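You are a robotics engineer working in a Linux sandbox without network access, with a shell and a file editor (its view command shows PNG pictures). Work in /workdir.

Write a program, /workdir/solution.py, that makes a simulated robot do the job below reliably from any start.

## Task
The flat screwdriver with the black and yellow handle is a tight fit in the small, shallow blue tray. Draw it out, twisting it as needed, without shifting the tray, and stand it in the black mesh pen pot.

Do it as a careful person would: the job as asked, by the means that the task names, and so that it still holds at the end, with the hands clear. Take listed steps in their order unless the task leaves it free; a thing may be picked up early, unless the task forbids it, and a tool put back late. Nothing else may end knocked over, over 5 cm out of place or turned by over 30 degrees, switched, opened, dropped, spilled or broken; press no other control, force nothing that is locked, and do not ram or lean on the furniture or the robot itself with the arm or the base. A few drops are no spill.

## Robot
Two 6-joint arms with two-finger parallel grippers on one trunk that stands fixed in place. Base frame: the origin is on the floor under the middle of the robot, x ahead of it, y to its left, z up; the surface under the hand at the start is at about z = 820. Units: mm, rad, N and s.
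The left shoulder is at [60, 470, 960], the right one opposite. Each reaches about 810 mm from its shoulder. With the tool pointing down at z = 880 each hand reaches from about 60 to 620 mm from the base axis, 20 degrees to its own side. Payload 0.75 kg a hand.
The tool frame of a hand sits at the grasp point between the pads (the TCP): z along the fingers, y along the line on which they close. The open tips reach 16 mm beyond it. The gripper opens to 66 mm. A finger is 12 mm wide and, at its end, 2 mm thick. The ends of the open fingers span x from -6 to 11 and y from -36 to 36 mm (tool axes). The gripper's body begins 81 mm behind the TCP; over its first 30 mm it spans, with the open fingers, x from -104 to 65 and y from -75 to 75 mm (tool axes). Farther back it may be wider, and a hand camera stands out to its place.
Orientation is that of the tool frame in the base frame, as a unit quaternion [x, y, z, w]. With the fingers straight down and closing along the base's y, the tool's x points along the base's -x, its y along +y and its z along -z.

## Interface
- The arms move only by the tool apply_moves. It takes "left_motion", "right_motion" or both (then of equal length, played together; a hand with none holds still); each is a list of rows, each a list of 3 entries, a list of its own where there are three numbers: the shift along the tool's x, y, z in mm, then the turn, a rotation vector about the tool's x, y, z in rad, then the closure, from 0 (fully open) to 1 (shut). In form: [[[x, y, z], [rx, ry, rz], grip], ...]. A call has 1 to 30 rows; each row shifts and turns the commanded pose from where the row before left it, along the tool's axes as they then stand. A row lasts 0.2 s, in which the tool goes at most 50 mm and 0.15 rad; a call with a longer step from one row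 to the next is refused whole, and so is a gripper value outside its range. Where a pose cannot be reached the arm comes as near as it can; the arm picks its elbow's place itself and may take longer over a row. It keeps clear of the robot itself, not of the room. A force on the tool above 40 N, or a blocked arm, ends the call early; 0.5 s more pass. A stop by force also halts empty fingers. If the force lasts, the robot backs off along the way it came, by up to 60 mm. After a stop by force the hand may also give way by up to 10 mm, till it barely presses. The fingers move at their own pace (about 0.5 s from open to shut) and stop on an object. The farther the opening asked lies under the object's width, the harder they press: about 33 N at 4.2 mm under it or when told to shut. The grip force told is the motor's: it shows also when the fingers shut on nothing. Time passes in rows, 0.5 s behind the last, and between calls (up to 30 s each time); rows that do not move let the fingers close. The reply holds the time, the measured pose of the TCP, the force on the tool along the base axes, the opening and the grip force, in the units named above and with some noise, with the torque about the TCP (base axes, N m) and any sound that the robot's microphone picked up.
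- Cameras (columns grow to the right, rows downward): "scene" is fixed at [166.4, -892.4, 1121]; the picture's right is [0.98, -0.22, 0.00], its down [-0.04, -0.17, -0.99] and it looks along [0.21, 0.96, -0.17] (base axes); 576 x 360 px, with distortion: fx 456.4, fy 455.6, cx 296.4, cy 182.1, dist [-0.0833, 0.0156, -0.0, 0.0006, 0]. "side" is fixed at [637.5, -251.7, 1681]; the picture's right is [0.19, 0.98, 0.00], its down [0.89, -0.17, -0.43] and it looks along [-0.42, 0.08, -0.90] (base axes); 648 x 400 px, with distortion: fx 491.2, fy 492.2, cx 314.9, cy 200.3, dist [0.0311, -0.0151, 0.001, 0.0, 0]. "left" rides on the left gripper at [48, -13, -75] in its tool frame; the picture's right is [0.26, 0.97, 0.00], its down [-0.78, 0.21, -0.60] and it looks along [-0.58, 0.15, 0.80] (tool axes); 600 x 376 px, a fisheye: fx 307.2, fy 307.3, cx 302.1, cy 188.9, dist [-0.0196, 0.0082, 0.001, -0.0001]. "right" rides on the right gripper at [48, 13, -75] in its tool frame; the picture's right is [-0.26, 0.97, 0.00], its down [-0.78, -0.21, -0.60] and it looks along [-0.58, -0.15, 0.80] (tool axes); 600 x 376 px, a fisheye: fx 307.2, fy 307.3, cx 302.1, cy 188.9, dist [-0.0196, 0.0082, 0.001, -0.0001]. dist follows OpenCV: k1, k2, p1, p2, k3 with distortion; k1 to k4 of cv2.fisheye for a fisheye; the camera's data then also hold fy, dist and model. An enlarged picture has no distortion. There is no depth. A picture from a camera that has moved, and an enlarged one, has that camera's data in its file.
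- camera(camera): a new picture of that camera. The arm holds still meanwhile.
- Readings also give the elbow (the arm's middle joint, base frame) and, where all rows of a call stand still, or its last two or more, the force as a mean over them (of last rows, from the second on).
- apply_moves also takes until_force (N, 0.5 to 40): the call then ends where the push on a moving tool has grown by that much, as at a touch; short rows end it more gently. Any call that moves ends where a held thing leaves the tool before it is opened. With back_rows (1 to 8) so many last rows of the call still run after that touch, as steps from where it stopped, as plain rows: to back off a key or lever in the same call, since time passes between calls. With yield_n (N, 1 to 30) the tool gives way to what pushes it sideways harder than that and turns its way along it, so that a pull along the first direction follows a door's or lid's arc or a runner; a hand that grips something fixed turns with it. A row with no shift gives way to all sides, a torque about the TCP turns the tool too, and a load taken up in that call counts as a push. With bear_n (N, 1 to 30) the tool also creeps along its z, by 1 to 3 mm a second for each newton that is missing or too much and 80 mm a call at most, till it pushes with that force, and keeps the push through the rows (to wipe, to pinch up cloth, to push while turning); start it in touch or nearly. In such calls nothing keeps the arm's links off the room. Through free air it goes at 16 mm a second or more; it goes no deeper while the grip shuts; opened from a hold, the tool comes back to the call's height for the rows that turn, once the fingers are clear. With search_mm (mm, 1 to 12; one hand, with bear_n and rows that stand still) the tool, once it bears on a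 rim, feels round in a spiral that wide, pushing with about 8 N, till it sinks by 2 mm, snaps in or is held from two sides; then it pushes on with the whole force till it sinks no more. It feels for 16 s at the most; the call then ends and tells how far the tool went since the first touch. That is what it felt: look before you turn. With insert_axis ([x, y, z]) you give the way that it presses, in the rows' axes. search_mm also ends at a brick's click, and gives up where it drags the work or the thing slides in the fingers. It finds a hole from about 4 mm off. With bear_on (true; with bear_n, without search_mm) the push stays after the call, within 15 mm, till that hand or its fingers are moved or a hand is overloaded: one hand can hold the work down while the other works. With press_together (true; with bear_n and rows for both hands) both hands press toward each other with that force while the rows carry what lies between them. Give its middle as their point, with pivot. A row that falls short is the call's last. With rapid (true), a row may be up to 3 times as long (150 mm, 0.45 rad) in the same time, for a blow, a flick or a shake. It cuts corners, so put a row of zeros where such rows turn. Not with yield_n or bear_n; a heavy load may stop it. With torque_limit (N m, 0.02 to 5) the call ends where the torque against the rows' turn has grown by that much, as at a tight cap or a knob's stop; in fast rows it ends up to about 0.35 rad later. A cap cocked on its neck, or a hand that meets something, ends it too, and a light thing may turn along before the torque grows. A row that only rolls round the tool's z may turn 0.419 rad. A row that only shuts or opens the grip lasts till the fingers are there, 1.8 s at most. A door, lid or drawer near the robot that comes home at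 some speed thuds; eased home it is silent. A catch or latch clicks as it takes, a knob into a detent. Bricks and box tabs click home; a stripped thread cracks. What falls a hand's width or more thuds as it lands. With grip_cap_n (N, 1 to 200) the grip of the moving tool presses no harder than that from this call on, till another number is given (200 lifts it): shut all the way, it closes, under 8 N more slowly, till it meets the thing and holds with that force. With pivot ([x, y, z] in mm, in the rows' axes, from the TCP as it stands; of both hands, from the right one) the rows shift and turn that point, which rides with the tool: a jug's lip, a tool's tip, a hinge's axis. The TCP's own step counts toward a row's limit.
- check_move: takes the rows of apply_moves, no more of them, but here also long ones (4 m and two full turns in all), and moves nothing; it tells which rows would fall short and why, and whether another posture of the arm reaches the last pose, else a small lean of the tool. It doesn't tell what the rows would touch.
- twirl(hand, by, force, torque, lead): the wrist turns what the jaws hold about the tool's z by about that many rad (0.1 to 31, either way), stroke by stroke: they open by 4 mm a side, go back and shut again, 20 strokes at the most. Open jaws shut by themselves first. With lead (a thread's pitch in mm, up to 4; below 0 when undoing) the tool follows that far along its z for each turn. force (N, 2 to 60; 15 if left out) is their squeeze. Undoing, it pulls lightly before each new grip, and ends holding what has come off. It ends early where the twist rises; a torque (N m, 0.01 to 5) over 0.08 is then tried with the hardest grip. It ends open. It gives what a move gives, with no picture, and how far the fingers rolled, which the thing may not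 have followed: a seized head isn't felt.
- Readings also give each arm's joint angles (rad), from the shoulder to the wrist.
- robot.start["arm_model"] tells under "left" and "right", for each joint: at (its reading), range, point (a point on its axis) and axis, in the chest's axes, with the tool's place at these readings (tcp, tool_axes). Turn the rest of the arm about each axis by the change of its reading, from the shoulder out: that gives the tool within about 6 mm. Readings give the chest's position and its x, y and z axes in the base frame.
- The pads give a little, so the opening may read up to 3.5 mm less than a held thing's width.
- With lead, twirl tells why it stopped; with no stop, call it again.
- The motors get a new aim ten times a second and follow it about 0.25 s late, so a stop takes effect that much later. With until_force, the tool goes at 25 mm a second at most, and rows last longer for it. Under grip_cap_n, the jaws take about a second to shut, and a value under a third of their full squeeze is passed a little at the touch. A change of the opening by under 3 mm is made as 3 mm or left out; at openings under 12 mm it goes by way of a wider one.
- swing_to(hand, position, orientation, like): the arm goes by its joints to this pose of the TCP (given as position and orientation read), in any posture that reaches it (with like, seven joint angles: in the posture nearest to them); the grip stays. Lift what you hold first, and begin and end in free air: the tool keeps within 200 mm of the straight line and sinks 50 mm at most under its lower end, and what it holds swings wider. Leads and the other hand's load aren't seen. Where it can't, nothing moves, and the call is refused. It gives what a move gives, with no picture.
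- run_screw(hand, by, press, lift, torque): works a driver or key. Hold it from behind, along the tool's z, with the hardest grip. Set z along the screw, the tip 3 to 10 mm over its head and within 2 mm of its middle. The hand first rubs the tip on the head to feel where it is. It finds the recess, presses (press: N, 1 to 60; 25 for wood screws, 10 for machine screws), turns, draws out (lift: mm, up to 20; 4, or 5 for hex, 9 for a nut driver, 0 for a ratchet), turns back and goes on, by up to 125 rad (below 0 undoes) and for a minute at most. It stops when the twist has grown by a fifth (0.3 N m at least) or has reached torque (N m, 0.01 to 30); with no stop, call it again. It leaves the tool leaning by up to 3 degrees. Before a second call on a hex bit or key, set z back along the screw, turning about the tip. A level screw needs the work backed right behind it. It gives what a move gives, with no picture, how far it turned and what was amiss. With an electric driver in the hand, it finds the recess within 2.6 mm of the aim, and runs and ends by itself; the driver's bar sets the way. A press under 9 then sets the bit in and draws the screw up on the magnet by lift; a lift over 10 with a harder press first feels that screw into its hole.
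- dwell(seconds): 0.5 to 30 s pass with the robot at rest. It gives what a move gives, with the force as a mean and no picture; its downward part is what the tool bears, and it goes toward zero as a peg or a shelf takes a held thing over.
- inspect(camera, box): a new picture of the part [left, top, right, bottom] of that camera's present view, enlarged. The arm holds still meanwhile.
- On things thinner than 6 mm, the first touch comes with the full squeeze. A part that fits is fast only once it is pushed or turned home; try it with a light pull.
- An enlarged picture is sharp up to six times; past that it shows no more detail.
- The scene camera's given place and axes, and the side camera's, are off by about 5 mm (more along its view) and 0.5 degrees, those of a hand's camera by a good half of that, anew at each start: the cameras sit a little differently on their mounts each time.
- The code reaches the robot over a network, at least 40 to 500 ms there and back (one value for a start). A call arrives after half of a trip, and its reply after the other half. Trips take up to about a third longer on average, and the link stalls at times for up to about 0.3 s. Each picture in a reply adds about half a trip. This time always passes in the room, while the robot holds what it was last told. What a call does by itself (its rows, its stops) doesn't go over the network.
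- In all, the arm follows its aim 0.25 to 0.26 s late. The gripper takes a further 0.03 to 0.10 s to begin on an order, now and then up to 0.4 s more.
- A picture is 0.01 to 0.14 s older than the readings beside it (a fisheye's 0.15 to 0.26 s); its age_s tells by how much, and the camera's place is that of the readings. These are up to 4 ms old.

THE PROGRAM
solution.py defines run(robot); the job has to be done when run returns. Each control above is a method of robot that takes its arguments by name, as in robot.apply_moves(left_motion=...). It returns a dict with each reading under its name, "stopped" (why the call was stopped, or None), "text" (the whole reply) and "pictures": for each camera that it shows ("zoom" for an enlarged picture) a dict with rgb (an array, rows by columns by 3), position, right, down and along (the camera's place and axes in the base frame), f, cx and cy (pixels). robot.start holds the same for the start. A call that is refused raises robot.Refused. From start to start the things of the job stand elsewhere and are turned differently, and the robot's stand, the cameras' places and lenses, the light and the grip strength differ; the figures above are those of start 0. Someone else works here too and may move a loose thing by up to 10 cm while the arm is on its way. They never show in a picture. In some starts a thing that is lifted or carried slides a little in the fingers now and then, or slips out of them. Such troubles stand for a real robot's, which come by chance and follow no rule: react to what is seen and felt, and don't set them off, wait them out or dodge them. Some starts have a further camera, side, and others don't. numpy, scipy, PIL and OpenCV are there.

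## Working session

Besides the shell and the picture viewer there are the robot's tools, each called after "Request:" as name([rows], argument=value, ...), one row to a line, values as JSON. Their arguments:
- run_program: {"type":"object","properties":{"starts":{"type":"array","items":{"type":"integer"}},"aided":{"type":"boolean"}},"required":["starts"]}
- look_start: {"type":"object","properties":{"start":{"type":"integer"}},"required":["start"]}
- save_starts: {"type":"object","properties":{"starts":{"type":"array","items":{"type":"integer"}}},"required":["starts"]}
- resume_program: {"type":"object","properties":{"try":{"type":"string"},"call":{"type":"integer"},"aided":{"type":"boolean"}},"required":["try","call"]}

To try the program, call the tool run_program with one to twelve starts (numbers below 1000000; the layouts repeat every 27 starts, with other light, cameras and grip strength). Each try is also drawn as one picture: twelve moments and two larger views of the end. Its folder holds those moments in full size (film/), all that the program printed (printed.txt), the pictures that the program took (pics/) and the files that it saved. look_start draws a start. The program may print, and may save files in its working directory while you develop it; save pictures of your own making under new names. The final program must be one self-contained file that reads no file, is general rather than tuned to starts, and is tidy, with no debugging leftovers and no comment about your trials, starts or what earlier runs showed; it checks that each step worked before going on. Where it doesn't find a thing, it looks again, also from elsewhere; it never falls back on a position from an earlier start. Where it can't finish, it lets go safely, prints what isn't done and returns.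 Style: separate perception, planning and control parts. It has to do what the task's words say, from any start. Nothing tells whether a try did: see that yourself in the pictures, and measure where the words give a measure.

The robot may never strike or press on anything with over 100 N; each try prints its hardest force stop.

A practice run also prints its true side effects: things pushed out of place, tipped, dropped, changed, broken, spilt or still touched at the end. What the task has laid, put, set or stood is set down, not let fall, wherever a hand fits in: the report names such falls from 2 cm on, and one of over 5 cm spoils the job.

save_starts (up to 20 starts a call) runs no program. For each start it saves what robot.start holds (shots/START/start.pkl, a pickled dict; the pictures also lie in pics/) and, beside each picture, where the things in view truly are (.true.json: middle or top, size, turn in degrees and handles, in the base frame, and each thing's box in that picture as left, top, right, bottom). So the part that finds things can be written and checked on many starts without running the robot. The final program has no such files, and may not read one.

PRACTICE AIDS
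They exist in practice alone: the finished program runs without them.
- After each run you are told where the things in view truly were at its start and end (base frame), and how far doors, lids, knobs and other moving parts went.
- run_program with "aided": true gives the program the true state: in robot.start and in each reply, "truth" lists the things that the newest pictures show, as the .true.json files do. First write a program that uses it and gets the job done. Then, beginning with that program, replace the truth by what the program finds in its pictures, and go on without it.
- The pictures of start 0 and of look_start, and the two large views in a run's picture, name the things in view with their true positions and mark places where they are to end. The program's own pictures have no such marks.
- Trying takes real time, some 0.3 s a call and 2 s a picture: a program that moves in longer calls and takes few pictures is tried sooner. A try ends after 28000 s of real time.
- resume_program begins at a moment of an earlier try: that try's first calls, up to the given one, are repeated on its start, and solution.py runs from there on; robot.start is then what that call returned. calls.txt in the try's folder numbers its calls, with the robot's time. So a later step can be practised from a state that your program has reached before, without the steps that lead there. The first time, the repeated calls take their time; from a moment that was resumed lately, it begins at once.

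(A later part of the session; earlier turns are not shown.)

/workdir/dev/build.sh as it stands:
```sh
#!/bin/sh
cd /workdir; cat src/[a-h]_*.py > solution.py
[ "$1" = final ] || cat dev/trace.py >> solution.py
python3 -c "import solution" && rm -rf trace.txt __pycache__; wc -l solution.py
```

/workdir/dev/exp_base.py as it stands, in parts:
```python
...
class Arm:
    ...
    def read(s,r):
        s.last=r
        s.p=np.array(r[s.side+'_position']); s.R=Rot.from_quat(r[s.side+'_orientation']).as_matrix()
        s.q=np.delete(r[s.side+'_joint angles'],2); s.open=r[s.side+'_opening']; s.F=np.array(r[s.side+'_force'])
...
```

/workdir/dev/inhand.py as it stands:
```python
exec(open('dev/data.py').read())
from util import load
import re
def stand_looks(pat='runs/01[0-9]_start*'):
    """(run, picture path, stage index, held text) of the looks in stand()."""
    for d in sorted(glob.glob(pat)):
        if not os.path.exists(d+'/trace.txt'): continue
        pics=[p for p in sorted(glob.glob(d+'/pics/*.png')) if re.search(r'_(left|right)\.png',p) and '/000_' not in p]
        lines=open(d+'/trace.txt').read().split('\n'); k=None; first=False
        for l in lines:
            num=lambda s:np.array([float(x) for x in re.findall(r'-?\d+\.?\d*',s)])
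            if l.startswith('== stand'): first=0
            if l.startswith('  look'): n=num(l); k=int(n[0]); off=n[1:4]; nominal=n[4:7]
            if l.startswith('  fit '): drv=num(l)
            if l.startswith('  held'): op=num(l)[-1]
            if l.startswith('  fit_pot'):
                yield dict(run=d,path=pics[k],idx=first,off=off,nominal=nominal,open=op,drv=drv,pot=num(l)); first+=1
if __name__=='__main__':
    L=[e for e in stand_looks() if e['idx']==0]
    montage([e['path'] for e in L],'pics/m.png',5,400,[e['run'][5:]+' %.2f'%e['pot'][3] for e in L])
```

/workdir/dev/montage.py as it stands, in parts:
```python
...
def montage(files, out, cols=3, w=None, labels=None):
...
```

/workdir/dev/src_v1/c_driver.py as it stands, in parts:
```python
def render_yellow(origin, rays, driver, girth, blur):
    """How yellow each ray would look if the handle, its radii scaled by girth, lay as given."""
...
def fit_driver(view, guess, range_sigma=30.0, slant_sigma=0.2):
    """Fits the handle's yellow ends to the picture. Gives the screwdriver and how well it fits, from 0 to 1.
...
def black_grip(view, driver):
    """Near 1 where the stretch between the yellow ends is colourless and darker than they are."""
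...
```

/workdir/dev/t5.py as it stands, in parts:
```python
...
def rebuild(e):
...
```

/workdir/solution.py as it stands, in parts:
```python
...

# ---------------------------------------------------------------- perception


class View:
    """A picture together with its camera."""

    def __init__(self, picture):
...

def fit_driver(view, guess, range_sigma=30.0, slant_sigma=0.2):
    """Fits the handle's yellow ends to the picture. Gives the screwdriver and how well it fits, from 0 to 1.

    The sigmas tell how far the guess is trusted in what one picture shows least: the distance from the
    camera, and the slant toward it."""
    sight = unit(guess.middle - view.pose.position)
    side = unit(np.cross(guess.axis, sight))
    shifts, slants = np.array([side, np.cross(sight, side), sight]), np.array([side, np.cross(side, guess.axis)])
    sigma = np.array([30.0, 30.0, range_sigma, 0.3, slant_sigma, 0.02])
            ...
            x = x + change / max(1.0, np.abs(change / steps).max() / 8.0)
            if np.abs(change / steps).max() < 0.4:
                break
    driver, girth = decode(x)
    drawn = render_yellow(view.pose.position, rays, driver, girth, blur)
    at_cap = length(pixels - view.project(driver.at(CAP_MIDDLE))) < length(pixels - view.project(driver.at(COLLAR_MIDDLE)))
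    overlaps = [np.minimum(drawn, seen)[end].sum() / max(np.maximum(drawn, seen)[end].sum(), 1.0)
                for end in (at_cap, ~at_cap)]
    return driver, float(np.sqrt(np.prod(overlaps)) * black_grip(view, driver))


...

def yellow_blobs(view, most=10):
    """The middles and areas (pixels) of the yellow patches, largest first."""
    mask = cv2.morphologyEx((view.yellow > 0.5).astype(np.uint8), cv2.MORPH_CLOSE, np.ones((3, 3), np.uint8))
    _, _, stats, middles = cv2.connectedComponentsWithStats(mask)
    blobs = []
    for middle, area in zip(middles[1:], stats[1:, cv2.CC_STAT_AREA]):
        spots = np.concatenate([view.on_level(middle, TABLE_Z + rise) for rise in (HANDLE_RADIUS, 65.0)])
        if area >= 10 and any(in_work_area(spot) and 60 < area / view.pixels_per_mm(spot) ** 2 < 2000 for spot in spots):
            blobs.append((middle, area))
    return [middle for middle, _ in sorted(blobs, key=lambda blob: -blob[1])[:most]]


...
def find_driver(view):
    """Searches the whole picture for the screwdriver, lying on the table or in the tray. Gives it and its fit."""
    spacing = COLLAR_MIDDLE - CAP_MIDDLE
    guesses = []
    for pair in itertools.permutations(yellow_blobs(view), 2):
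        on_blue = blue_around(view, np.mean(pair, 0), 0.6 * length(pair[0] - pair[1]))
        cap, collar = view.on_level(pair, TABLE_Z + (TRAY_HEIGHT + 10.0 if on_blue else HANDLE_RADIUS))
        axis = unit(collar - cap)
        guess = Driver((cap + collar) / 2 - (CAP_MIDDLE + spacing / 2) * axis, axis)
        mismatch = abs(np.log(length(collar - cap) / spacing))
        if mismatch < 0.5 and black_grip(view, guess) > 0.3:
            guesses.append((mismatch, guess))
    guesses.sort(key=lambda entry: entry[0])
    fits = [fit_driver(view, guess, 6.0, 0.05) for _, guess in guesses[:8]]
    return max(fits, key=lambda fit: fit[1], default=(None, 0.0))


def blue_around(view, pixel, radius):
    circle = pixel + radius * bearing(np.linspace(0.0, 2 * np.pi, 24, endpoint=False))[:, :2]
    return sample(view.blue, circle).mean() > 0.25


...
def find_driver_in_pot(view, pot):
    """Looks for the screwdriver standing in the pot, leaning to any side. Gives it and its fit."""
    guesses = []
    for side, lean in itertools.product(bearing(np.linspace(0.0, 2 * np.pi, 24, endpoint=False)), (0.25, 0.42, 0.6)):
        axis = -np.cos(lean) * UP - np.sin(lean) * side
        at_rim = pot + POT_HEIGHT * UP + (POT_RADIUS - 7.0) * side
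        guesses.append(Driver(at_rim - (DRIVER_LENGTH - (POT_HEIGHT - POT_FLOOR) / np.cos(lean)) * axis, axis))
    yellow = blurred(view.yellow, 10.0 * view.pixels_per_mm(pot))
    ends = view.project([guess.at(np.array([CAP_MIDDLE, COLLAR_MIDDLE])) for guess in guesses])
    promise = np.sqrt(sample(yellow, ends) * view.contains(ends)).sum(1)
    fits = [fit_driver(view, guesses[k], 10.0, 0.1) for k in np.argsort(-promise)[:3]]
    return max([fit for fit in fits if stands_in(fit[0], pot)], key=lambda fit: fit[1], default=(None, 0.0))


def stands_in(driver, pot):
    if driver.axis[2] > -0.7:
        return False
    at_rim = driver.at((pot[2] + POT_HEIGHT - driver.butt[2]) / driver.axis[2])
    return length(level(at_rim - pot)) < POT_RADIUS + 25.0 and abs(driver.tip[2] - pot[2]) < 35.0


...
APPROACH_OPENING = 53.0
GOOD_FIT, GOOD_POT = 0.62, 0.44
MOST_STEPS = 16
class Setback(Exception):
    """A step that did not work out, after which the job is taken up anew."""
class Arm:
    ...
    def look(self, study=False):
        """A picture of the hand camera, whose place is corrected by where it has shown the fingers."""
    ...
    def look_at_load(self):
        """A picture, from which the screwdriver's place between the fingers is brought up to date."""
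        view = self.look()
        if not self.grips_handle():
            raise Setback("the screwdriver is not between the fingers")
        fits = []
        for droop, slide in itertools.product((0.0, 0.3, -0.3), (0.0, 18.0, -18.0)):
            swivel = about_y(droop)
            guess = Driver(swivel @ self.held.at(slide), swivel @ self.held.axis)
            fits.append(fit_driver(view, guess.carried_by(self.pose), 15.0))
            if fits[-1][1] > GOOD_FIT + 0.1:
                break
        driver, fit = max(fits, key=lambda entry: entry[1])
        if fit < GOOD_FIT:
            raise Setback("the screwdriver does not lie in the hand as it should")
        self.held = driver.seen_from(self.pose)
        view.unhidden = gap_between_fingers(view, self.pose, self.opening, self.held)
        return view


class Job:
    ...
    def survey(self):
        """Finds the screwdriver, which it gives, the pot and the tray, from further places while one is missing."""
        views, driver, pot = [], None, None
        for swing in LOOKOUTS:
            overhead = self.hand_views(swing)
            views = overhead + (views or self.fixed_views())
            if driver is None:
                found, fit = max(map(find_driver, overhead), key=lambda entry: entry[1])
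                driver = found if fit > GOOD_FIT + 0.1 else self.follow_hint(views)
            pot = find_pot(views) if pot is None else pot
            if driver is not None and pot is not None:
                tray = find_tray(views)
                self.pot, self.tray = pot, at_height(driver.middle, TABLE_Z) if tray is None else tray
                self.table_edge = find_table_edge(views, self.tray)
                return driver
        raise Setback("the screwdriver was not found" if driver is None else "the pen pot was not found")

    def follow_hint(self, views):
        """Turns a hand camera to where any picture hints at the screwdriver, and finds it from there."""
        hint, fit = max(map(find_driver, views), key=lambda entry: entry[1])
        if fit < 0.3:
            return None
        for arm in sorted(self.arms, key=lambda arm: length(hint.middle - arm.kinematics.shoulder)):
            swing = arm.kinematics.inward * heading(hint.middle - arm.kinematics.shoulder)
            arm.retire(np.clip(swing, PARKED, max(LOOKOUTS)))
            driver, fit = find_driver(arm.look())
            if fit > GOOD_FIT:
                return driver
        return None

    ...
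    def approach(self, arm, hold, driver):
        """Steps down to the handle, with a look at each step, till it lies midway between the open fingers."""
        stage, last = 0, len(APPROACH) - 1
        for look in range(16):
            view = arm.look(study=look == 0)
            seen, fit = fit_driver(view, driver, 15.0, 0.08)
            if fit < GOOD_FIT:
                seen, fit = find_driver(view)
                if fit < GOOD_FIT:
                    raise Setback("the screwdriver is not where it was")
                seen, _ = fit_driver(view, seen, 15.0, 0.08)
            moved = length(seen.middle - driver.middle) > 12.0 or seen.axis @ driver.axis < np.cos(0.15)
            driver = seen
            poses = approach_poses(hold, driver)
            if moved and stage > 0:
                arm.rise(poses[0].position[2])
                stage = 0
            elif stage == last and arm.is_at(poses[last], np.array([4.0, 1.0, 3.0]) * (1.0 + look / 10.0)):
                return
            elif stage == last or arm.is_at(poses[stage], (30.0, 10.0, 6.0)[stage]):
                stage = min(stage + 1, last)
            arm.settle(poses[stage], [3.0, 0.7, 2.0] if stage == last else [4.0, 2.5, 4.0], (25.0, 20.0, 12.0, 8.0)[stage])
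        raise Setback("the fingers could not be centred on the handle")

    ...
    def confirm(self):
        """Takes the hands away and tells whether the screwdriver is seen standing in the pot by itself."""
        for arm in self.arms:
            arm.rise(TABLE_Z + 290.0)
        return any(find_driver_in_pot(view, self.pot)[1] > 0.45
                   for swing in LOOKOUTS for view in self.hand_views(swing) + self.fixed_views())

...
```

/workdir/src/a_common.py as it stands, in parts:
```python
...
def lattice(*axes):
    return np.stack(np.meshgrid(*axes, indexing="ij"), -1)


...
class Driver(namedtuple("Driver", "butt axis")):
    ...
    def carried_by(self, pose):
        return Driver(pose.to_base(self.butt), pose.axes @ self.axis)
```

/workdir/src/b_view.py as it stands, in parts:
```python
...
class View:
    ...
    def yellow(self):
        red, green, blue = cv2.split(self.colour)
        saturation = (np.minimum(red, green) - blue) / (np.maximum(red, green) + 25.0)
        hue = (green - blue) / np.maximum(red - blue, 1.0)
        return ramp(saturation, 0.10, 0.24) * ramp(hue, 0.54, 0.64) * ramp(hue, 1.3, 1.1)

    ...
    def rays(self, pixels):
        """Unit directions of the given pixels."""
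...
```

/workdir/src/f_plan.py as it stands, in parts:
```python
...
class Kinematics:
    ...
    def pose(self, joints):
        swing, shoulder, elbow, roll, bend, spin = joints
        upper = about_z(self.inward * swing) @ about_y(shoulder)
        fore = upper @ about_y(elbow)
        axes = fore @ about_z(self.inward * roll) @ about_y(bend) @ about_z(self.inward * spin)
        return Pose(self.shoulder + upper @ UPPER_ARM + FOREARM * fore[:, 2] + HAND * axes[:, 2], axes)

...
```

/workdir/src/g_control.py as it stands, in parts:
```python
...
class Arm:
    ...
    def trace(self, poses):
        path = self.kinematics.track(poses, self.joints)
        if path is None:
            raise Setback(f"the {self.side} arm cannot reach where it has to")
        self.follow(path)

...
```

```bash
cd /workdir; grep -v "  look\|travel" runs/013_start101/trace.txt | cut -c1-150 | sed -n 1,175p
```

```text
== survey []
  find_driver (array([ 487.6, -179.1,  876.6]), array([34.9, -3.5])) 0.85
  find_driver None 0.0
  find_pot [472.3 182.8 820. ]
  find_tray [ 534.9 -156.   820. ]
== pick ['', '']
  fit (array([ 490.5, -193.9,  885.9]), array([32.9, -4.9])) 0.88
  glide r [ 434.5 -230.2 1019.6] err [1.8 0.5 0.2] tool [-1.7 -0.6  0.3] rot [ 0.  -0.5  0.6] lag [ -0.    0.2 -12.9]
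  fit (array([ 489.9, -192.8,  888.4]), array([33.2, -5.5])) 0.89
  glide r [ 461.  -211.8  957.1] err [-1.2  4.   1.3] tool [-1.5  4.  -0.9] rot [ 0.2 -0.1 -1. ] lag [-1.5 -2.1  1.7]
  glide r [ 461.  -211.8  957.1] err [-0.6 -0.7 -2.8] tool [ 1.5 -0.3  2.5] rot [-0.6  0.1  0.2] lag [0.1 1.3 3.9]
  fit (array([ 491.8, -196.9,  886.6]), array([32.5, -5.4])) 0.87
  glide r [ 484.5 -201.5  920.3] err [-0.3 -0.2  4.5] tool [-0.8  0.  -4.4] rot [ 0.4 -0.7  0.4] lag [-4.6 -0.3  2.4]
  glide r [ 484.5 -201.5  920.3] err [ 0.7  2.7 -0.2] tool [-1.9  1.9  0.8] rot [-0.2 -0.1 -0.1] lag [-2.4  1.   2.7]
  fit (array([ 495.1, -197.3,  883.3]), array([32.5, -4.2])) 0.82
  glide r [ 497.9 -195.5  887. ] err [-2.5 -2.1 -2.9] tool [ 3.9 -0.4  2. ] rot [-0.2  0.6  0.1] lag [-0.   1.3  4.4]
  glide r [ 497.9 -195.5  887. ] err [1.1 0.6 1.4] tool [-1.6 -0.1 -1. ] rot [ 0.4 -0.2  0. ] lag [-2.1 -2.3  0.7]
  fit (array([ 495. , -199.5,  883.9]), array([32. , -4.3])) 0.76
  glide r [ 497.8 -197.8  887.7] err [-0.7 -1.  -3.2] tool [ 1.9 -0.5  2.7] rot [-0.3  0.2  0.4] lag [ -0.9   0.5 -11.1]
  glide r [ 497.8 -197.8  887.7] err [0.3 0.8 0.3] tool [-0.8  0.5 -0.1] rot [ 0.2 -0.2 -0.2] lag [ -3.6  -3.  -16. ]
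  fit (array([ 496.1, -199.3,  883.3]), array([32.5, -3.5])) 0.78
  fit (array([ 494.8, -198.9,  885.5]), array([31.7, -4.3])) 0.74
  held s 54.6 [ 1.8 -0.1  4.7] [-0.4 20.6] open 31.2
== draw_out ['right', '']
  glide r [ 499.  -196.2  920.2] err [-1.8 -1.4 -6. ] tool [ 3.9 -0.2  5.1] rot [-0.  1.  0.] lag [ -2.3  -2.  -19.9]
  fit (array([ 494.5, -199.9,  909.2]), array([32.3, -4.4])) 0.75
  held s 53.3 [ 2.1 -0.5  5.9] [ 0.2 19.8] open 31.2
  along False 0.7
  fit (array([ 493.1, -201.3, 1038.4]), array([31.6, -5. ])) 0.75
  held s 54.6 [ 2.  -0.   5.4] [-0.4 20.6] open 31.2
== deliver ['right']
== survey_table []
  find_pot [471.5 174.5 820. ]
  find_tray [ 556. -164.  820.]
== lay_down ['right', (np.float64(0.11), Driver(butt=array([357.,  20., 836.]), axis=array([1. , 0.2, 0. ])))]
  fit (array([388.6,  -5. , 988.4]), array([12.4, -6.4])) 0.72
  fit (array([386.5,  -1.6, 994.8]), array([16. , -3.1])) 0.13
  fit (array([388.8,  -4.8, 988.3]), array([12.5, -6.6])) 0.71
  fit (array([387.6,  -3.5, 988.5]), array([14.2, -8. ])) 0.61
  fit (array([386.6,  -3. , 989. ]), array([14.6, -8.5])) 0.58
  fit (array([388.5,  -4.7, 988.3]), array([12.7, -6.8])) 0.69
  fit (array([389.4,  -4.9, 997. ]), array([11.7,  1.7])) 0.02
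  fit (array([ 386.6,   -2. , 1004.3]), array([14.6,  6.8])) 0.02
  fit (array([389.7,  -5.2, 987.7]), array([12.5, -5.8])) 0.72
  held s 52.6 [ 3.7 -0.4  7.3] [ 0.7 26.9] open 30.7
  glide r [407.2  28.5 904.1] err [-2.5 -0.6 -4.2] tool [ 4.2 -0.1  2.6] rot [ 0.1  0.2 -0. ] lag [ 1.6 -1.3  2.2]
  fit (array([399.2,  27.6, 892.1]), array([11.9, -5.2])) 0.67
  fit (array([395.6,  31.9, 895.5]), array([16.8, -5.1])) 0.38
  fit (array([400.9,  27.9, 890.5]), array([13., -5.])) 0.64
  fit (array([397.6,  30.6, 891.6]), array([15.7, -7.2])) 0.5
  fit (array([397.7,  30.3, 891.4]), array([15.8, -6.7])) 0.52
  fit (array([399.3,  29.7, 890.7]), array([15.1, -6.8])) 0.55
  fit (array([399.9,  27.2, 899.9]), array([11.1,  3.2])) 0.05
  fit (array([396.9,  31.1, 905.8]), array([15.1,  7.9])) 0.03
  fit (array([400.3,  27.3, 891.3]), array([12. , -4.5])) 0.68
  held s 53.6 [4.4 0.2 7.3] [ 1.2 31.1] open 30.4
  glide r [409.6  30.5 864.5] err [-0.3  1.4  3.4] tool [-1.7  1.4 -2.9] rot [ 0.1 -0.2  0.2] lag [ 2.1 -0.2  5.3]
  glide r [409.6  30.5 863.9] err [ 1.3 -0.8 -1.6] tool [-0.2 -1.   2. ] rot [0.2 0.1 0.1] lag [-0.1  1.9  4.4]
  glide r [409.6  30.5 858.3] err [-0.8  0.6  0. ] tool [ 0.6  0.7 -0.3] rot [-0.1 -0.1 -0.2] lag [3.2 0.1 4.7]
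  glide r [409.6  30.5 854.3] err [ 1.2 -1.1  0.4] tool [-1.1 -1.3  0.2] rot [-0.1  0.   0.3] lag [0.5 1.6 4.7]
  glide r [409.6  30.5 850.7] err [-1.4  0.9  0.5] tool [ 0.8  1.1 -1.1] rot [-0.3  0.  -0. ] lag [2.8 0.  5.5]
  glide r [409.6  30.5 847.2] err [ 1.2 -0.9  0.1] tool [-0.9 -1.1  0.4] rot [-0.  -0.1  0.2] lag [-0.   1.5  4.9]
  glide r [409.6  30.5 843.3] err [1.1 0.1 4.2] tool [-3.1 -0.1 -3. ] rot [ 0.2 -0.8 -0.3] lag [ 5.1 -0.9  9.3]
  glide r [409.6  30.5 843.5] err [ 2.5 -0.4  2. ] tool [-3.1 -0.8 -0.5] rot [-0.5  0.   0.5] lag [ 5.7  0.8 12.2]
  glide r [409.6  30.5 841.5] err [2.3 0.3 4. ] tool [-4.1 -0.1 -2.2] rot [-0.  -0.7 -0.4] lag [10.9 -1.1 15.9]
  glide r [409.6  30.5 841.5] err [2.4 0.4 4. ] tool [-4.2 -0.  -2.2] rot [-0.2 -0.5 -0.1] lag [15.1 -1.5 19.6]
  touch True [2.4 0.4 1. ]
== let_go ['right']
== pick ['', '']
  fit (array([410.5,  38.5, 842.6]), array([10.7, -5.4])) 0.89
  glide l [345.   26.1 976.3] err [-1.   0.2 -8.7] tool [3.1 0.4 8.1] rot [-0.8  0.9  0.5] lag [ -0.7   0.5 -22.2]
  glide l [345.   26.1 976.3] err [ 0.1 -0.5  0.5] tool [-0.1 -0.5 -0.5] rot [-0.4 -0.5 -0.1] lag [  1.2   1.3 -22.5]
  fit (array([410.1,  38.9, 843.5]), array([10.5, -6.2])) 0.89
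  glide l [376.1  32.6 912.1] err [ 0.  -1.4  9.1] tool [-1.9 -1.3 -8.9] rot [ 1.  -0.1 -0.1] lag [-0.1 -1.8  7.6]
  glide l [376.1  32.6 912.1] err [ 1.9  1.  -1. ] tool [-1.8  0.7  1.5] rot [-0.3 -0.3  0.2] lag [-0.5 -2.   5.7]
  fit (array([480.7,  69.9, 765.9]), array([11.3, 17.1])) 0.0
  find_driver None 0.0
!! pick the screwdriver is not where it was
!! deliver the screwdriver is not where it was
== recover []
== survey []
  find_driver (array([423.7, -22.6, 825.8]), array([13. , -3.1])) 0.76
  find_driver None 0.0
  find_pot [471.5 174.5 820. ]
  find_tray [ 536.8 -156.   820. ]
== pick ['', '']
  fit (array([397.2, -35.5, 854.7]), array([29.2, -9.8])) 0.0
  find_driver (array([409.5, -51.7, 837.5]), array([ 7.8, -8.2])) 0.88
  fit (array([408.1, -51.5, 839.7]), array([ 7.7, -9.4])) 0.88
  glide r [342.3 -60.4 973.2] err [-1.9 -1.1 -6. ] tool [ 3.1 -0.8  5.5] rot [0.2 0.9 0.1] lag [ -1.6   2.2 -12.5]
  glide r [342.3 -60.4 973.2] err [0.8 0.2 1.5] tool [-1.1  0.1 -1.3] rot [ 0.2 -0.4  0.2] lag [ -1.1  -1.9 -16.2]
  fit (array([407.2, -50.3, 842.4]), array([ 8.4, -9.1])) 0.87
  glide r [373.2 -55.3 910.9] err [ 1.8 -1.1  0.9] tool [-1.8 -1.3 -0.6] rot [ 0.1 -0.3 -0.4] lag [-1.3  0.7  3.9]
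  fit (array([412.4, -53.4, 840.9]), array([ 8. , -8.7])) 0.86
  glide r [404.  -54.6 874.4] err [2.6 1.2 2.7] tool [-3.2  0.8 -2.2] rot [-0.2 -0.4 -0.2] lag [-1.3 -0.9  2. ]
  fit (array([416.5, -54.2, 840.4]), array([ 7.4, -8.7])) 0.86
  glide r [420.  -53.7 843.9] err [-1.2  1.9  0.2] tool [ 0.9  2.1 -0.4] rot [-0.1  0.1 -0. ] lag [-2.1  1.4  2.2]
  glide r [420.  -53.7 843.9] err [-0.6 -1.3 -2.4] tool [ 1.2 -1.2  2.2] rot [0.3 0.5 0.3] lag [ -1.3   1.3 -10.8]
  glide r [420.  -53.7 843.9] err [ 0.1 -1.5 -2.3] tool [ 0.6 -1.5  2.2] rot [0.2 0.  0. ] lag [ -1.9   0.3 -13.1]
  glide r [420.  -53.7 843.9] err [1.8 0.2 0.4] tool [-1.8  0.  -0.1] rot [-0.  -0.3  0.1] lag [ -3.2  -2.8 -17.6]
  fit (array([419.6, -55.7, 839.4]), array([ 7.5, -8.1])) 0.78
  glide r [423.1 -55.2 843. ] err [-1.1 -1.7 -1.6] tool [ 1.6 -1.6  1.3] rot [-0.   0.3  0.2] lag [ -1.7  -0.1 -13.5]
  glide r [423.1 -55.2 843. ] err [-0.5  1.1  3.5] tool [-0.4  1.1 -3.5] rot [-0.1 -0.1  0.2] lag [ 1.4 -1.4  1.1]
  glide r [423.1 -55.2 843. ] err [-1.3 -0.1 -1.8] tool [1.6 0.1 1.5] rot [-0.2 -0.1  0.1] lag [-1.   3.6  3.8]
  fit (array([420. , -55.6, 839.2]), array([ 7.6, -7.7])) 0.78
  fit (array([419.7, -56.5, 839.2]), array([ 7.4, -7.7])) 0.77
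  held s 52.1 [0.7 0.7 2. ] [-0.  19.8] open 31.4
== draw_out ['right', '']
  glide r [422.2 -56.9 871. ] err [-1.   0.1 -5.6] tool [2.1 0.3 5.3] rot [0.2 0.9 0.3] lag [ -3.1  -2.4 -21.2]
  fit (array([419.1, -56.1, 864.3]), array([ 6.8, -8.1])) 0.78
  held s 52.1 [0.6 0.6 1.8] [-0.3 19.5] open 31.4
  along False 0.48
  fit (array([414.6, -64.5, 990.5]), array([ 7.3, -8.6])) 0.75
  held s 51.6 [0.6 0.4 1.7] [ 0.1 19.8] open 31.2
== deliver ['right']
== survey_table []
  find_pot [471.6 174.5 820. ]
  find_tray [ 544. -164.  820.]
== lay_down ['right', (np.float64(0.11), Driver(butt=array([357.,  20., 836.]), axis=array([1. , 0.2, 0. ])))]
  fit (array([386.7,  -1.5, 992.8]), array([11.1, -0.1])) 0.69
  fit (array([386.1,  -0.5, 993.1]), array([12.6, -1.1])) 0.64
  fit (array([387.5,  -1.3, 992. ]), array([11.4,  0.1])) 0.69
  fit (array([386. ,   0.9, 991.8]), array([14.6, -2. ])) 0.56
  fit (array([385.9,   0.3, 992.7]), array([13.6, -1.6])) 0.59
  fit (array([386. ,   0.4, 992.2]), array([14. , -1.8])) 0.58
  fit (array([387. ,  -1.5, 992.6]), array([11. ,  0.3])) 0.69
  fit (array([ 384.5,    1.6, 1005.7]), array([14.3, 11.2])) 0.02
  fit (array([387.6,  -1.5, 992.1]), array([11.3,  0.4])) 0.69
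  held s 51.6 [0.7 0.3 2. ] [ 0.  20.4] open 31.2
  glide r [402.5  21.1 898.1] err [ 1.  -2.  -1.6] tool [ 0.  -2.1  1.7] rot [0.1 0.2 0.1] lag [-1.3 -0.4 -0.6]
  fit (array([402.6,  20.1, 895. ]), array([12.2, -0.6])) 0.68
  fit (array([401.9,  20.7, 895.3]), array([13. , -1.2])) 0.64
  fit (array([402.8,  20.4, 894.6]), array([12.6, -0.6])) 0.66
  fit (array([401.7,  21.7, 894.6]), array([14.4, -1.8])) 0.59
  fit (array([401.7,  21.3, 895. ]), array([13.9, -1.5])) 0.61
  fit (array([402.1,  22.1, 893.9]), array([14.8, -2.5])) 0.56
  fit (array([402.6,  19.8, 894.9]), array([11.5, -0.2])) 0.69
  fit (array([400.3,  22.7, 908. ]), array([14.6, 11.1])) 0.04
  fit (array([403.1,  19.7, 894.5]), array([11.6,  0.2])) 0.7
  held s 51.4 [0.9 0.3 2.4] [ 0.3 20.5] open 31.2
  glide r [406.1  27.6 858.6] err [-3.8  1.3  0. ] tool [ 3.3  2.  -1.2] rot [ 0.2  0.1 -0.1] lag [ 0.6 -1.6 -0.2]
  glide r [407.5  29.9 854.6] err [-0.4 -0.7  1.4] tool [-0.  -0.6 -1.5] rot [-0.2  0.4  0.2] lag [-1.6 -0.3  1.5]
  glide r [407.5  29.9 852. ] err [ 0.2 -0.2 -1.1] tool [ 0.2 -0.3  1.1] rot [-0.1 -0.2 -0.1] lag [2.9 1.2 4.6]
  glide r [407.5  29.9 846.9] err [-1.  -0.7 -1.8] tool [ 1.7 -0.5  1.3] rot [ 0.2  0.1 -0.2] lag [2.3 0.3 2.9]
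  glide r [407.5  29.9 841.1] err [0.  0.6 0.9] tool [-0.4  0.5 -0.8] rot [ 0.2 -0.3 -0.3] lag [2.7 1.  3.8]
  glide r [407.5  29.9 838. ] err [0.8 0.3 2.9] tool [-1.8  0.1 -2.4] rot [-0.2 -0.1  0.5] lag [1.6 2.7 6.9]
  glide r [407.5  29.9 836.9] err [0.6 0.4 3.9] tool [-2.   0.2 -3.4] rot [ 0.1 -0.6 -0.1] lag [ 4.8  1.1 10.3]
  touch True [0.6 0.4 2.2]
== let_go ['right']
== pick ['', '']
  fit (array([408.8,  34.5, 843.5]), array([12.3, -5.6])) 0.9
  glide l [343.7  20.3 977.2] err [-2.3  1.4 -1.8] tool [2.4 1.9 1.3] rot [-0.4  0.4  0.1] lag [-1.9  0.8  3.8]
  fit (array([409.3,  35.4, 843.2]), array([12.1, -6. ])) 0.88
  glide l [375.4  28.1 911.9] err [ 1.2  0.8 -1.4] tool [-0.9  0.5  1.6] rot [-0.2  0.2 -0.3] lag [ 0.1 -0.6  6.8]
  fit (array([409.9,  34.8, 840.4]), array([12.1, -5.9])) 0.88
  glide l [401.5  33.  874.1] err [2.5 0.  3.2] tool [-3.1 -0.5 -2.5] rot [ 0.4 -0.6 -0.1] lag [-1.9  1.2  3.9]
  fit (array([411.6,  35.6, 837.7]), array([12.1, -5.7])) 0.87
  glide l [414.9  36.3 841.4] err [-1.3  1.9 -2.8] tool [1.6 2.2 2.5] rot [-0.4  0.2 -0. ] lag [-0.  -1.3  6.2]
  glide l [414.9  36.3 841.4] err [ 3.1 -2.6  1.6] tool [-2.8 -3.1 -0.9] rot [ 0.4 -0.3  0.3] lag [ 0.3 -0.5  3.1]
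  glide l [414.9  36.3 841.4] err [-2.2  1.3 -4.2] tool [2.9 1.8 3.6] rot [-0.6 -0.1  0.2] lag [  2.    3.4 -12.9]
  glide l [414.9  36.3 841.4] err [-2.1 -1.1 -2.1] tool [ 2.8 -0.6  1.5] rot [ 0.1  0.5 -0.1] lag [ -3.5   4.5 -19.3]
  fit (array([411.8,  34.7, 837.1]), array([12. , -5.2])) 0.83
  fit (array([412.1,  33.4, 837.8]), array([12.6, -5.4])) 0.83
  held s 50.9 [ 1.5 -0.5  4.3] [ 0.5 19.1] open 32.0
== draw_out ['left', '']
!! draw_out the left arm was stopped: stopped in row 7 (left hand): the held thing left the tool; the commanded pose is now the measured one
!! pick the left arm was stopped: stopped in row 7 (left hand): the held thing left the tool; the commanded pose is now the measured one
!! deliver the left arm was stopped: stopped in row 7 (left hand): the held thing left the tool; the commanded pose is now the measured one
== recover []
== survey []
  find_driver None 0.0
  find_driver None 0.0
== follow_hint ['']
  find_driver None 0.0
  find_driver None 0.0
```

View /workdir/runs/013_start101/film.png

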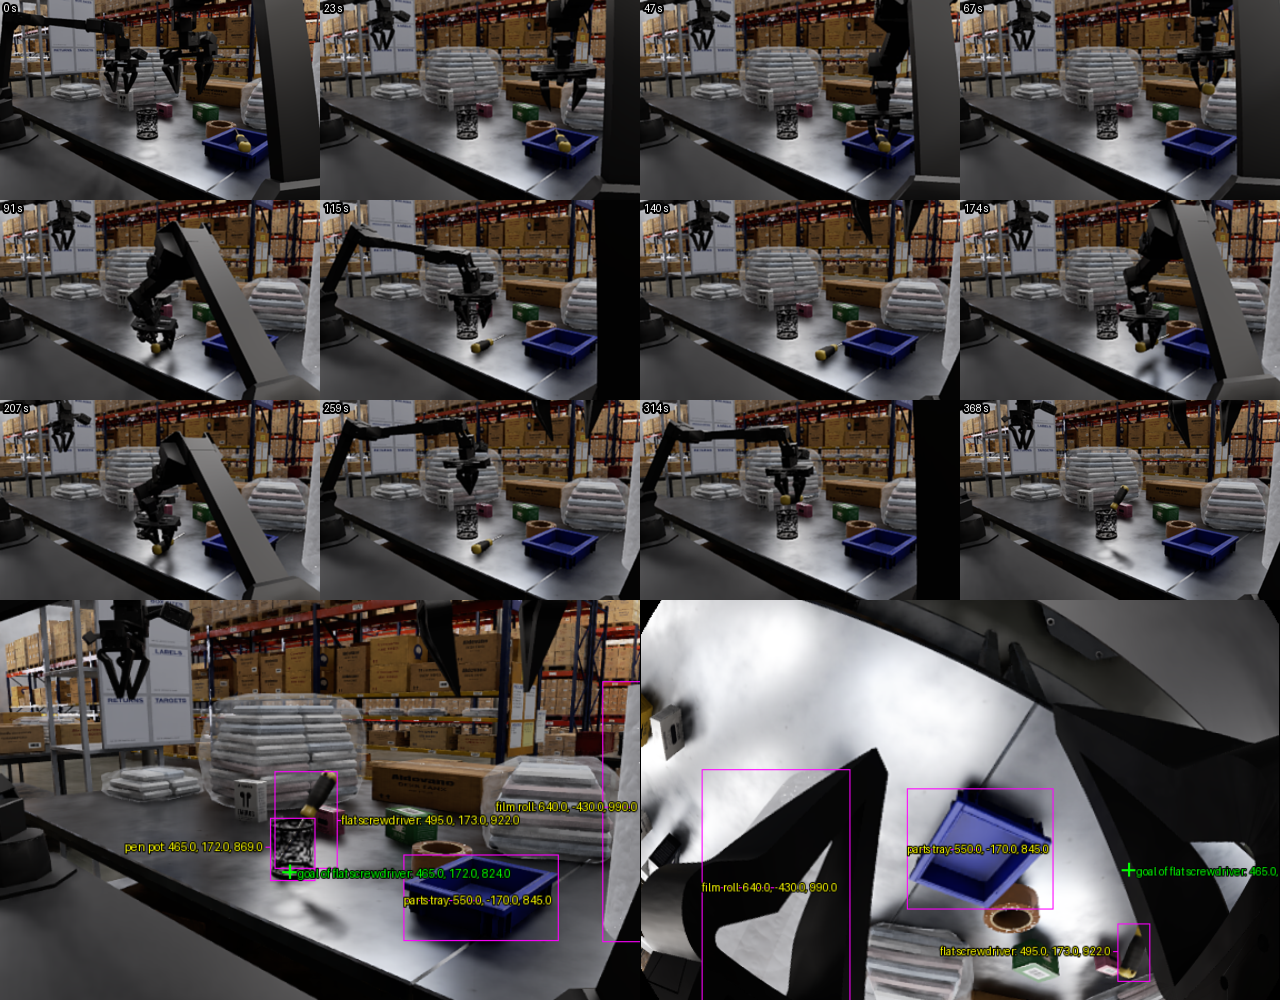

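```bash
cd /workdir; cat > dev/fits.py <<'EOF'
exec(open('dev/t5.py').read().split("ims=[]")[0])
def held_looks(pat='runs/01[0-9]_start*'):
    for d in sorted(glob.glob(pat)):
        if not os.path.exists(d+'/trace.txt'): continue
        pics=[p for p in sorted(glob.glob(d+'/pics/*.png')) if re.search(r'_(left|right)\.png',p) and '/000_' not in p]
        num=lambda s:np.array([float(x) for x in re.findall(r'-?\d+\.?\d*',s)])
        for l in open(d+'/trace.txt').read().split('\n'):
            if l.startswith('  look'): n=num(l); k=int(n[0]); off=n[1:4]; nominal=n[4:7]; fits=[]
            if l.startswith('  fit '): fits.append(num(l))
            if l.startswith('  held'): yield dict(run=d,path=pics[k],off=off,nominal=nominal,open=num(l)[-1],drv=max(fits,key=lambda f:f[-1]))
if __name__=='__main__':
    L=list(held_looks()); q=np.array([e['drv'][-1] for e in L]); print(len(L),np.percentile(q,[0,2,5,10,50,90])*100)
    worst={}
    for e in L:
        if e['run'] not in worst or e['drv'][-1]<worst[e['run']]['drv'][-1]: worst[e['run']]=e
    W=sorted(worst.values(),key=lambda e:e['drv'][-1]); print([(e['run'][5:],e['drv'][-1]) for e in W])
    ims=[];labs=[]
    for e in W[:6]:
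        v,tool,held=rebuild(e); d,f=fit_driver(v,held.carried_by(tool),15.0)
        px=lattice(np.arange(150,450),np.arange(0,300)).reshape(-1,2).astype(float)
        dr=render_yellow(v.pose.position,v.rays(px),d,1.0,1.0).reshape(300,300).T
        a=v.rgb[:300,150:450,::-1].astype(np.uint8); b=(np.dstack([0*dr,v.yellow[:300,150:450],dr])*255).astype(np.uint8)
        ims.append(np.hstack([a,b])); labs.append(e['run'][5:]+' %.2f grip %.2f'%(f,black_grip(v,d)))
    montage(ims,'pics/m.png',3,600,labs)
EOF
python3 dev/fits.py; for d in runs/01[0-3]_start*; do echo -n "$d: "; grep -B1 "== draw_out" $d/trace.txt | grep held | awk '{printf "%s ", $NF}'; echo; done | awk 'NF>2'
```

```text
306 [63. 72. 75. 79. 83. 87.]
[('013_start28', np.float64(0.63)), ('013_start101', np.float64(0.68)), ('012_start9', np.float64(0.69)), ('011_start1', np.float64(0.71)), ('011_start14', np.float64(0.73)), ('012_start5', np.float64(0.75)), ('012_start22', np.float64(0.76)), ('012_start21', np.float64(0.77)), ('013_start37', np.float64(0.77)), ('011_start2', np.float64(0.78)), ('013_start43', np.float64(0.78)), ('013_start44', np.float64(0.78)), ('011_start17', np.float64(0.79)), ('011_start4', np.float64(0.79)), ('012_start10', np.float64(0.8)), ('012_start13', np.float64(0.8)), ('012_start19', np.float64(0.8)), ('012_start6', np.float64(0.8)), ('013_start40', np.float64(0.8)), ('013_start41', np.float64(0.8)), ('010_start12', np.float64(0.81)), ('011_start7', np.float64(0.81)), ('012_start11', np.float64(0.81)), ('013_start1', np.float64(0.81)), ('013_start25', np.float64(0.81)), ('013_start29', np.float64(0.82)), ('012_start16', np.float64(0.83)), ('010_start0', np.float64(0.84)), ('012_start15', np.float64(0.84)), ('012_start23', np.float64(0.84)), ('013_start24', np.float64(0.84)), ('013_start26',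 np.float64(0.84))]
runs/010_start12: 31.3 31.3 
runs/011_start14: 31.3 32.2 
runs/011_start17: 30.7 31.6 
runs/011_start2: 31.3 32.0 31.6 
runs/012_start11: 30.5 32.2 
runs/012_start13: 31.3 31.9 
runs/012_start21: 31.4 31.4 
runs/012_start22: 31.2 31.7 
runs/012_start5: 31.5 32.1 
runs/013_start101: 31.2 31.4 32.0 31.9 
runs/013_start29: 31.1 31.8 
runs/013_start40: 31.2 32.6 
runs/013_start41: 31.3 32.2 
runs/013_start44: 30.8 32.8 
```

View /workdir/pics/m.png

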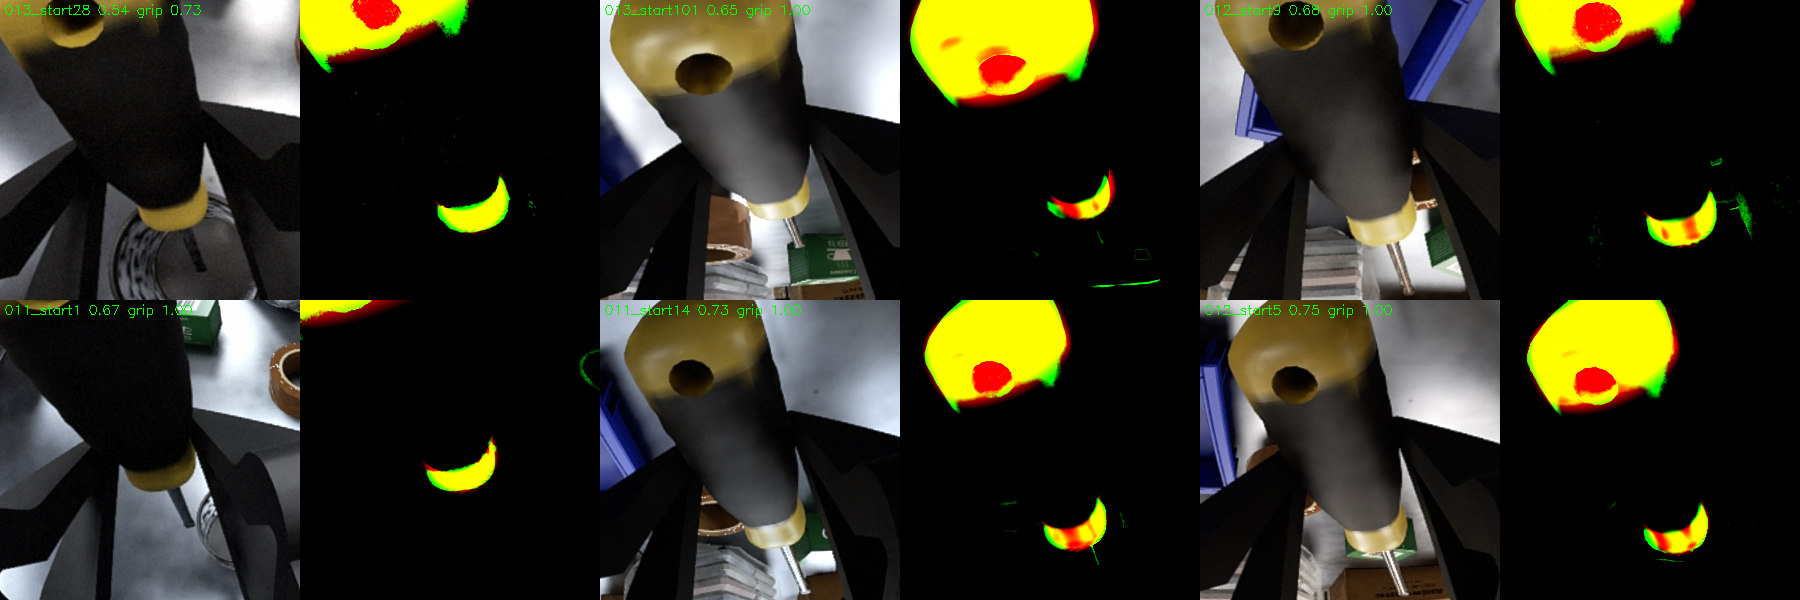

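```bash
cd /workdir; cat > dev/ed.py <<'EOF'
def sub(path, old, new):
    s=open(path).read(); assert s.count(old)==1,(path,old,s.count(old)); open(path,'w').write(s.replace(old,new))
def between(path, a, b, new):
    s=open(path).read(); i=s.index(a); j=s.index(b,i); open(path,'w').write(s[:i]+new+s[j:])
A,B,C,D,E,F,G,H=[f'src/{n}.py' for n in 'a_common b_view c_driver d_pot e_table f_plan g_control h_job'.split()]
EOF
python3 - <<'EOF'
exec(open('dev/ed.py').read())
sub(C,'float(np.sqrt(np.prod(overlaps)) * black_grip(view, driver))','float(np.sqrt(np.prod(overlaps)))')
sub(C,'''def yellow_blobs(''','''def recognise(view, guess, range_sigma, slant_sigma):
    """Like fit_driver, but the fit counts only as far as the grip looks black."""
    driver, fit = fit_driver(view, guess, range_sigma, slant_sigma)
    return driver, fit * black_grip(view, driver)


def best_fit(fits):
    return max(fits, key=lambda entry: entry[1], default=(None, 0.0))


def yellow_blobs(''')
sub(C,'''    fits = [fit_driver(view, guess, 6.0, 0.05) for _, guess in guesses[:8]]
    return max(fits, key=lambda fit: fit[1], default=(None, 0.0))
''','''    return best_fit(recognise(view, guess, 6.0, 0.05) for _, guess in guesses[:8])
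''')
sub(C,'def fit_driver(view, guess, range_sigma=30.0, slant_sigma=0.2):','def fit_driver(view, guess, range_sigma, slant_sigma):')
sub(E,'''    fits = [fit_driver(view, guesses[k], 10.0, 0.1) for k in np.argsort(-promise)[:3]]
    return max([fit for fit in fits if stands_in(fit[0], pot)], key=lambda fit: fit[1], default=(None, 0.0))
''','''    fits = [recognise(view, guesses[k], 10.0, 0.1) for k in np.argsort(-promise)[:3]]
    return best_fit((driver, fit) for driver, fit in fits if stands_in(driver, pot))
''')
sub(G,'GOOD_FIT, GOOD_POT = 0.62, 0.44','GOOD_FIT, FAIR_FIT, POOR_FIT = 0.72, 0.58, 0.45\nGOOD_POT = 0.44')
sub(G,'''            fits.append(fit_driver(view, guess.carried_by(self.pose), 15.0))
            if fits[-1][1] > GOOD_FIT + 0.1:
                break
        driver, fit = max(fits, key=lambda entry: entry[1])
        if fit < GOOD_FIT:''','''            fits.append(fit_driver(view, guess.carried_by(self.pose), 15.0, 0.2))
            if fits[-1][1] > GOOD_FIT:
                break
        driver, fit = best_fit(fits)
        if fit < POOR_FIT:''')
sub(H,'''                found, fit = max(map(find_driver, overhead), key=lambda entry: entry[1])
                driver = found if fit > GOOD_FIT + 0.1 else''','''                found, fit = best_fit(map(find_driver, overhead))
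                driver = found if fit > GOOD_FIT else''')
sub(H,'hint, fit = max(map(find_driver, views), key=lambda entry: entry[1])','hint, fit = best_fit(map(find_driver, views))')
sub(H,'''            driver, fit = find_driver(arm.look())
            if fit > GOOD_FIT:''','''            driver, fit = find_driver(arm.look())
            if fit > FAIR_FIT:''')
sub(H,'''            view = arm.look(study=look == 0)
            seen, fit = fit_driver(view, driver, 15.0, 0.08)
            if fit < GOOD_FIT:
                seen, fit = find_driver(view)
                if fit < GOOD_FIT:
                    raise Setback("the screwdriver is not where it was")
                seen, _ = fit_driver(view, seen, 15.0, 0.08)
''','''            seen, fit = track_driver(arm.look(study=look == 0), driver)
            if fit < FAIR_FIT:
                raise Setback("the screwdriver is not where it was")
''')
sub(C,'''def blue_around(''','''def track_driver(view, last_seen):
    """Fits the lying screwdriver near where it was last seen, or else anywhere in the picture."""
    fits = [fit_driver(view, last_seen, 15.0, 0.08)]
    if fits[0][1] < GOOD_FIT:
        found, fit = find_driver(view)
        if fit > POOR_FIT:
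            fits.append(fit_driver(view, found, 15.0, 0.08))
    return best_fit(fits)


def blue_around(''')
sub(G,'GOOD_FIT, FAIR_FIT, POOR_FIT = 0.72, 0.58, 0.45\nGOOD_POT = 0.44\n','')
sub(B,'''# ---------------------------------------------------------------- perception

''','''# ---------------------------------------------------------------- perception

GOOD_FIT, FAIR_FIT, POOR_FIT = 0.72, 0.58, 0.45
GOOD_POT = 0.44

''')
sub(H,'find_driver_in_pot(view, self.pot)[1] > 0.45','find_driver_in_pot(view, self.pot)[1] > POOR_FIT')
EOF
sed -i 's/fit_driver(v,held.carried_by(tool),15.0)/fit_driver(v,held.carried_by(tool),15.0,0.2)/' dev/fits.py
cat > dev/noside.py <<'EOF'
_run0 = run
def run(robot):
    robot.start["pictures"].pop("side", None)
    _run0(robot)
EOF
dev/build.sh; cat dev/noside.py >> solution.py
```

```text
1236 solution.py
```

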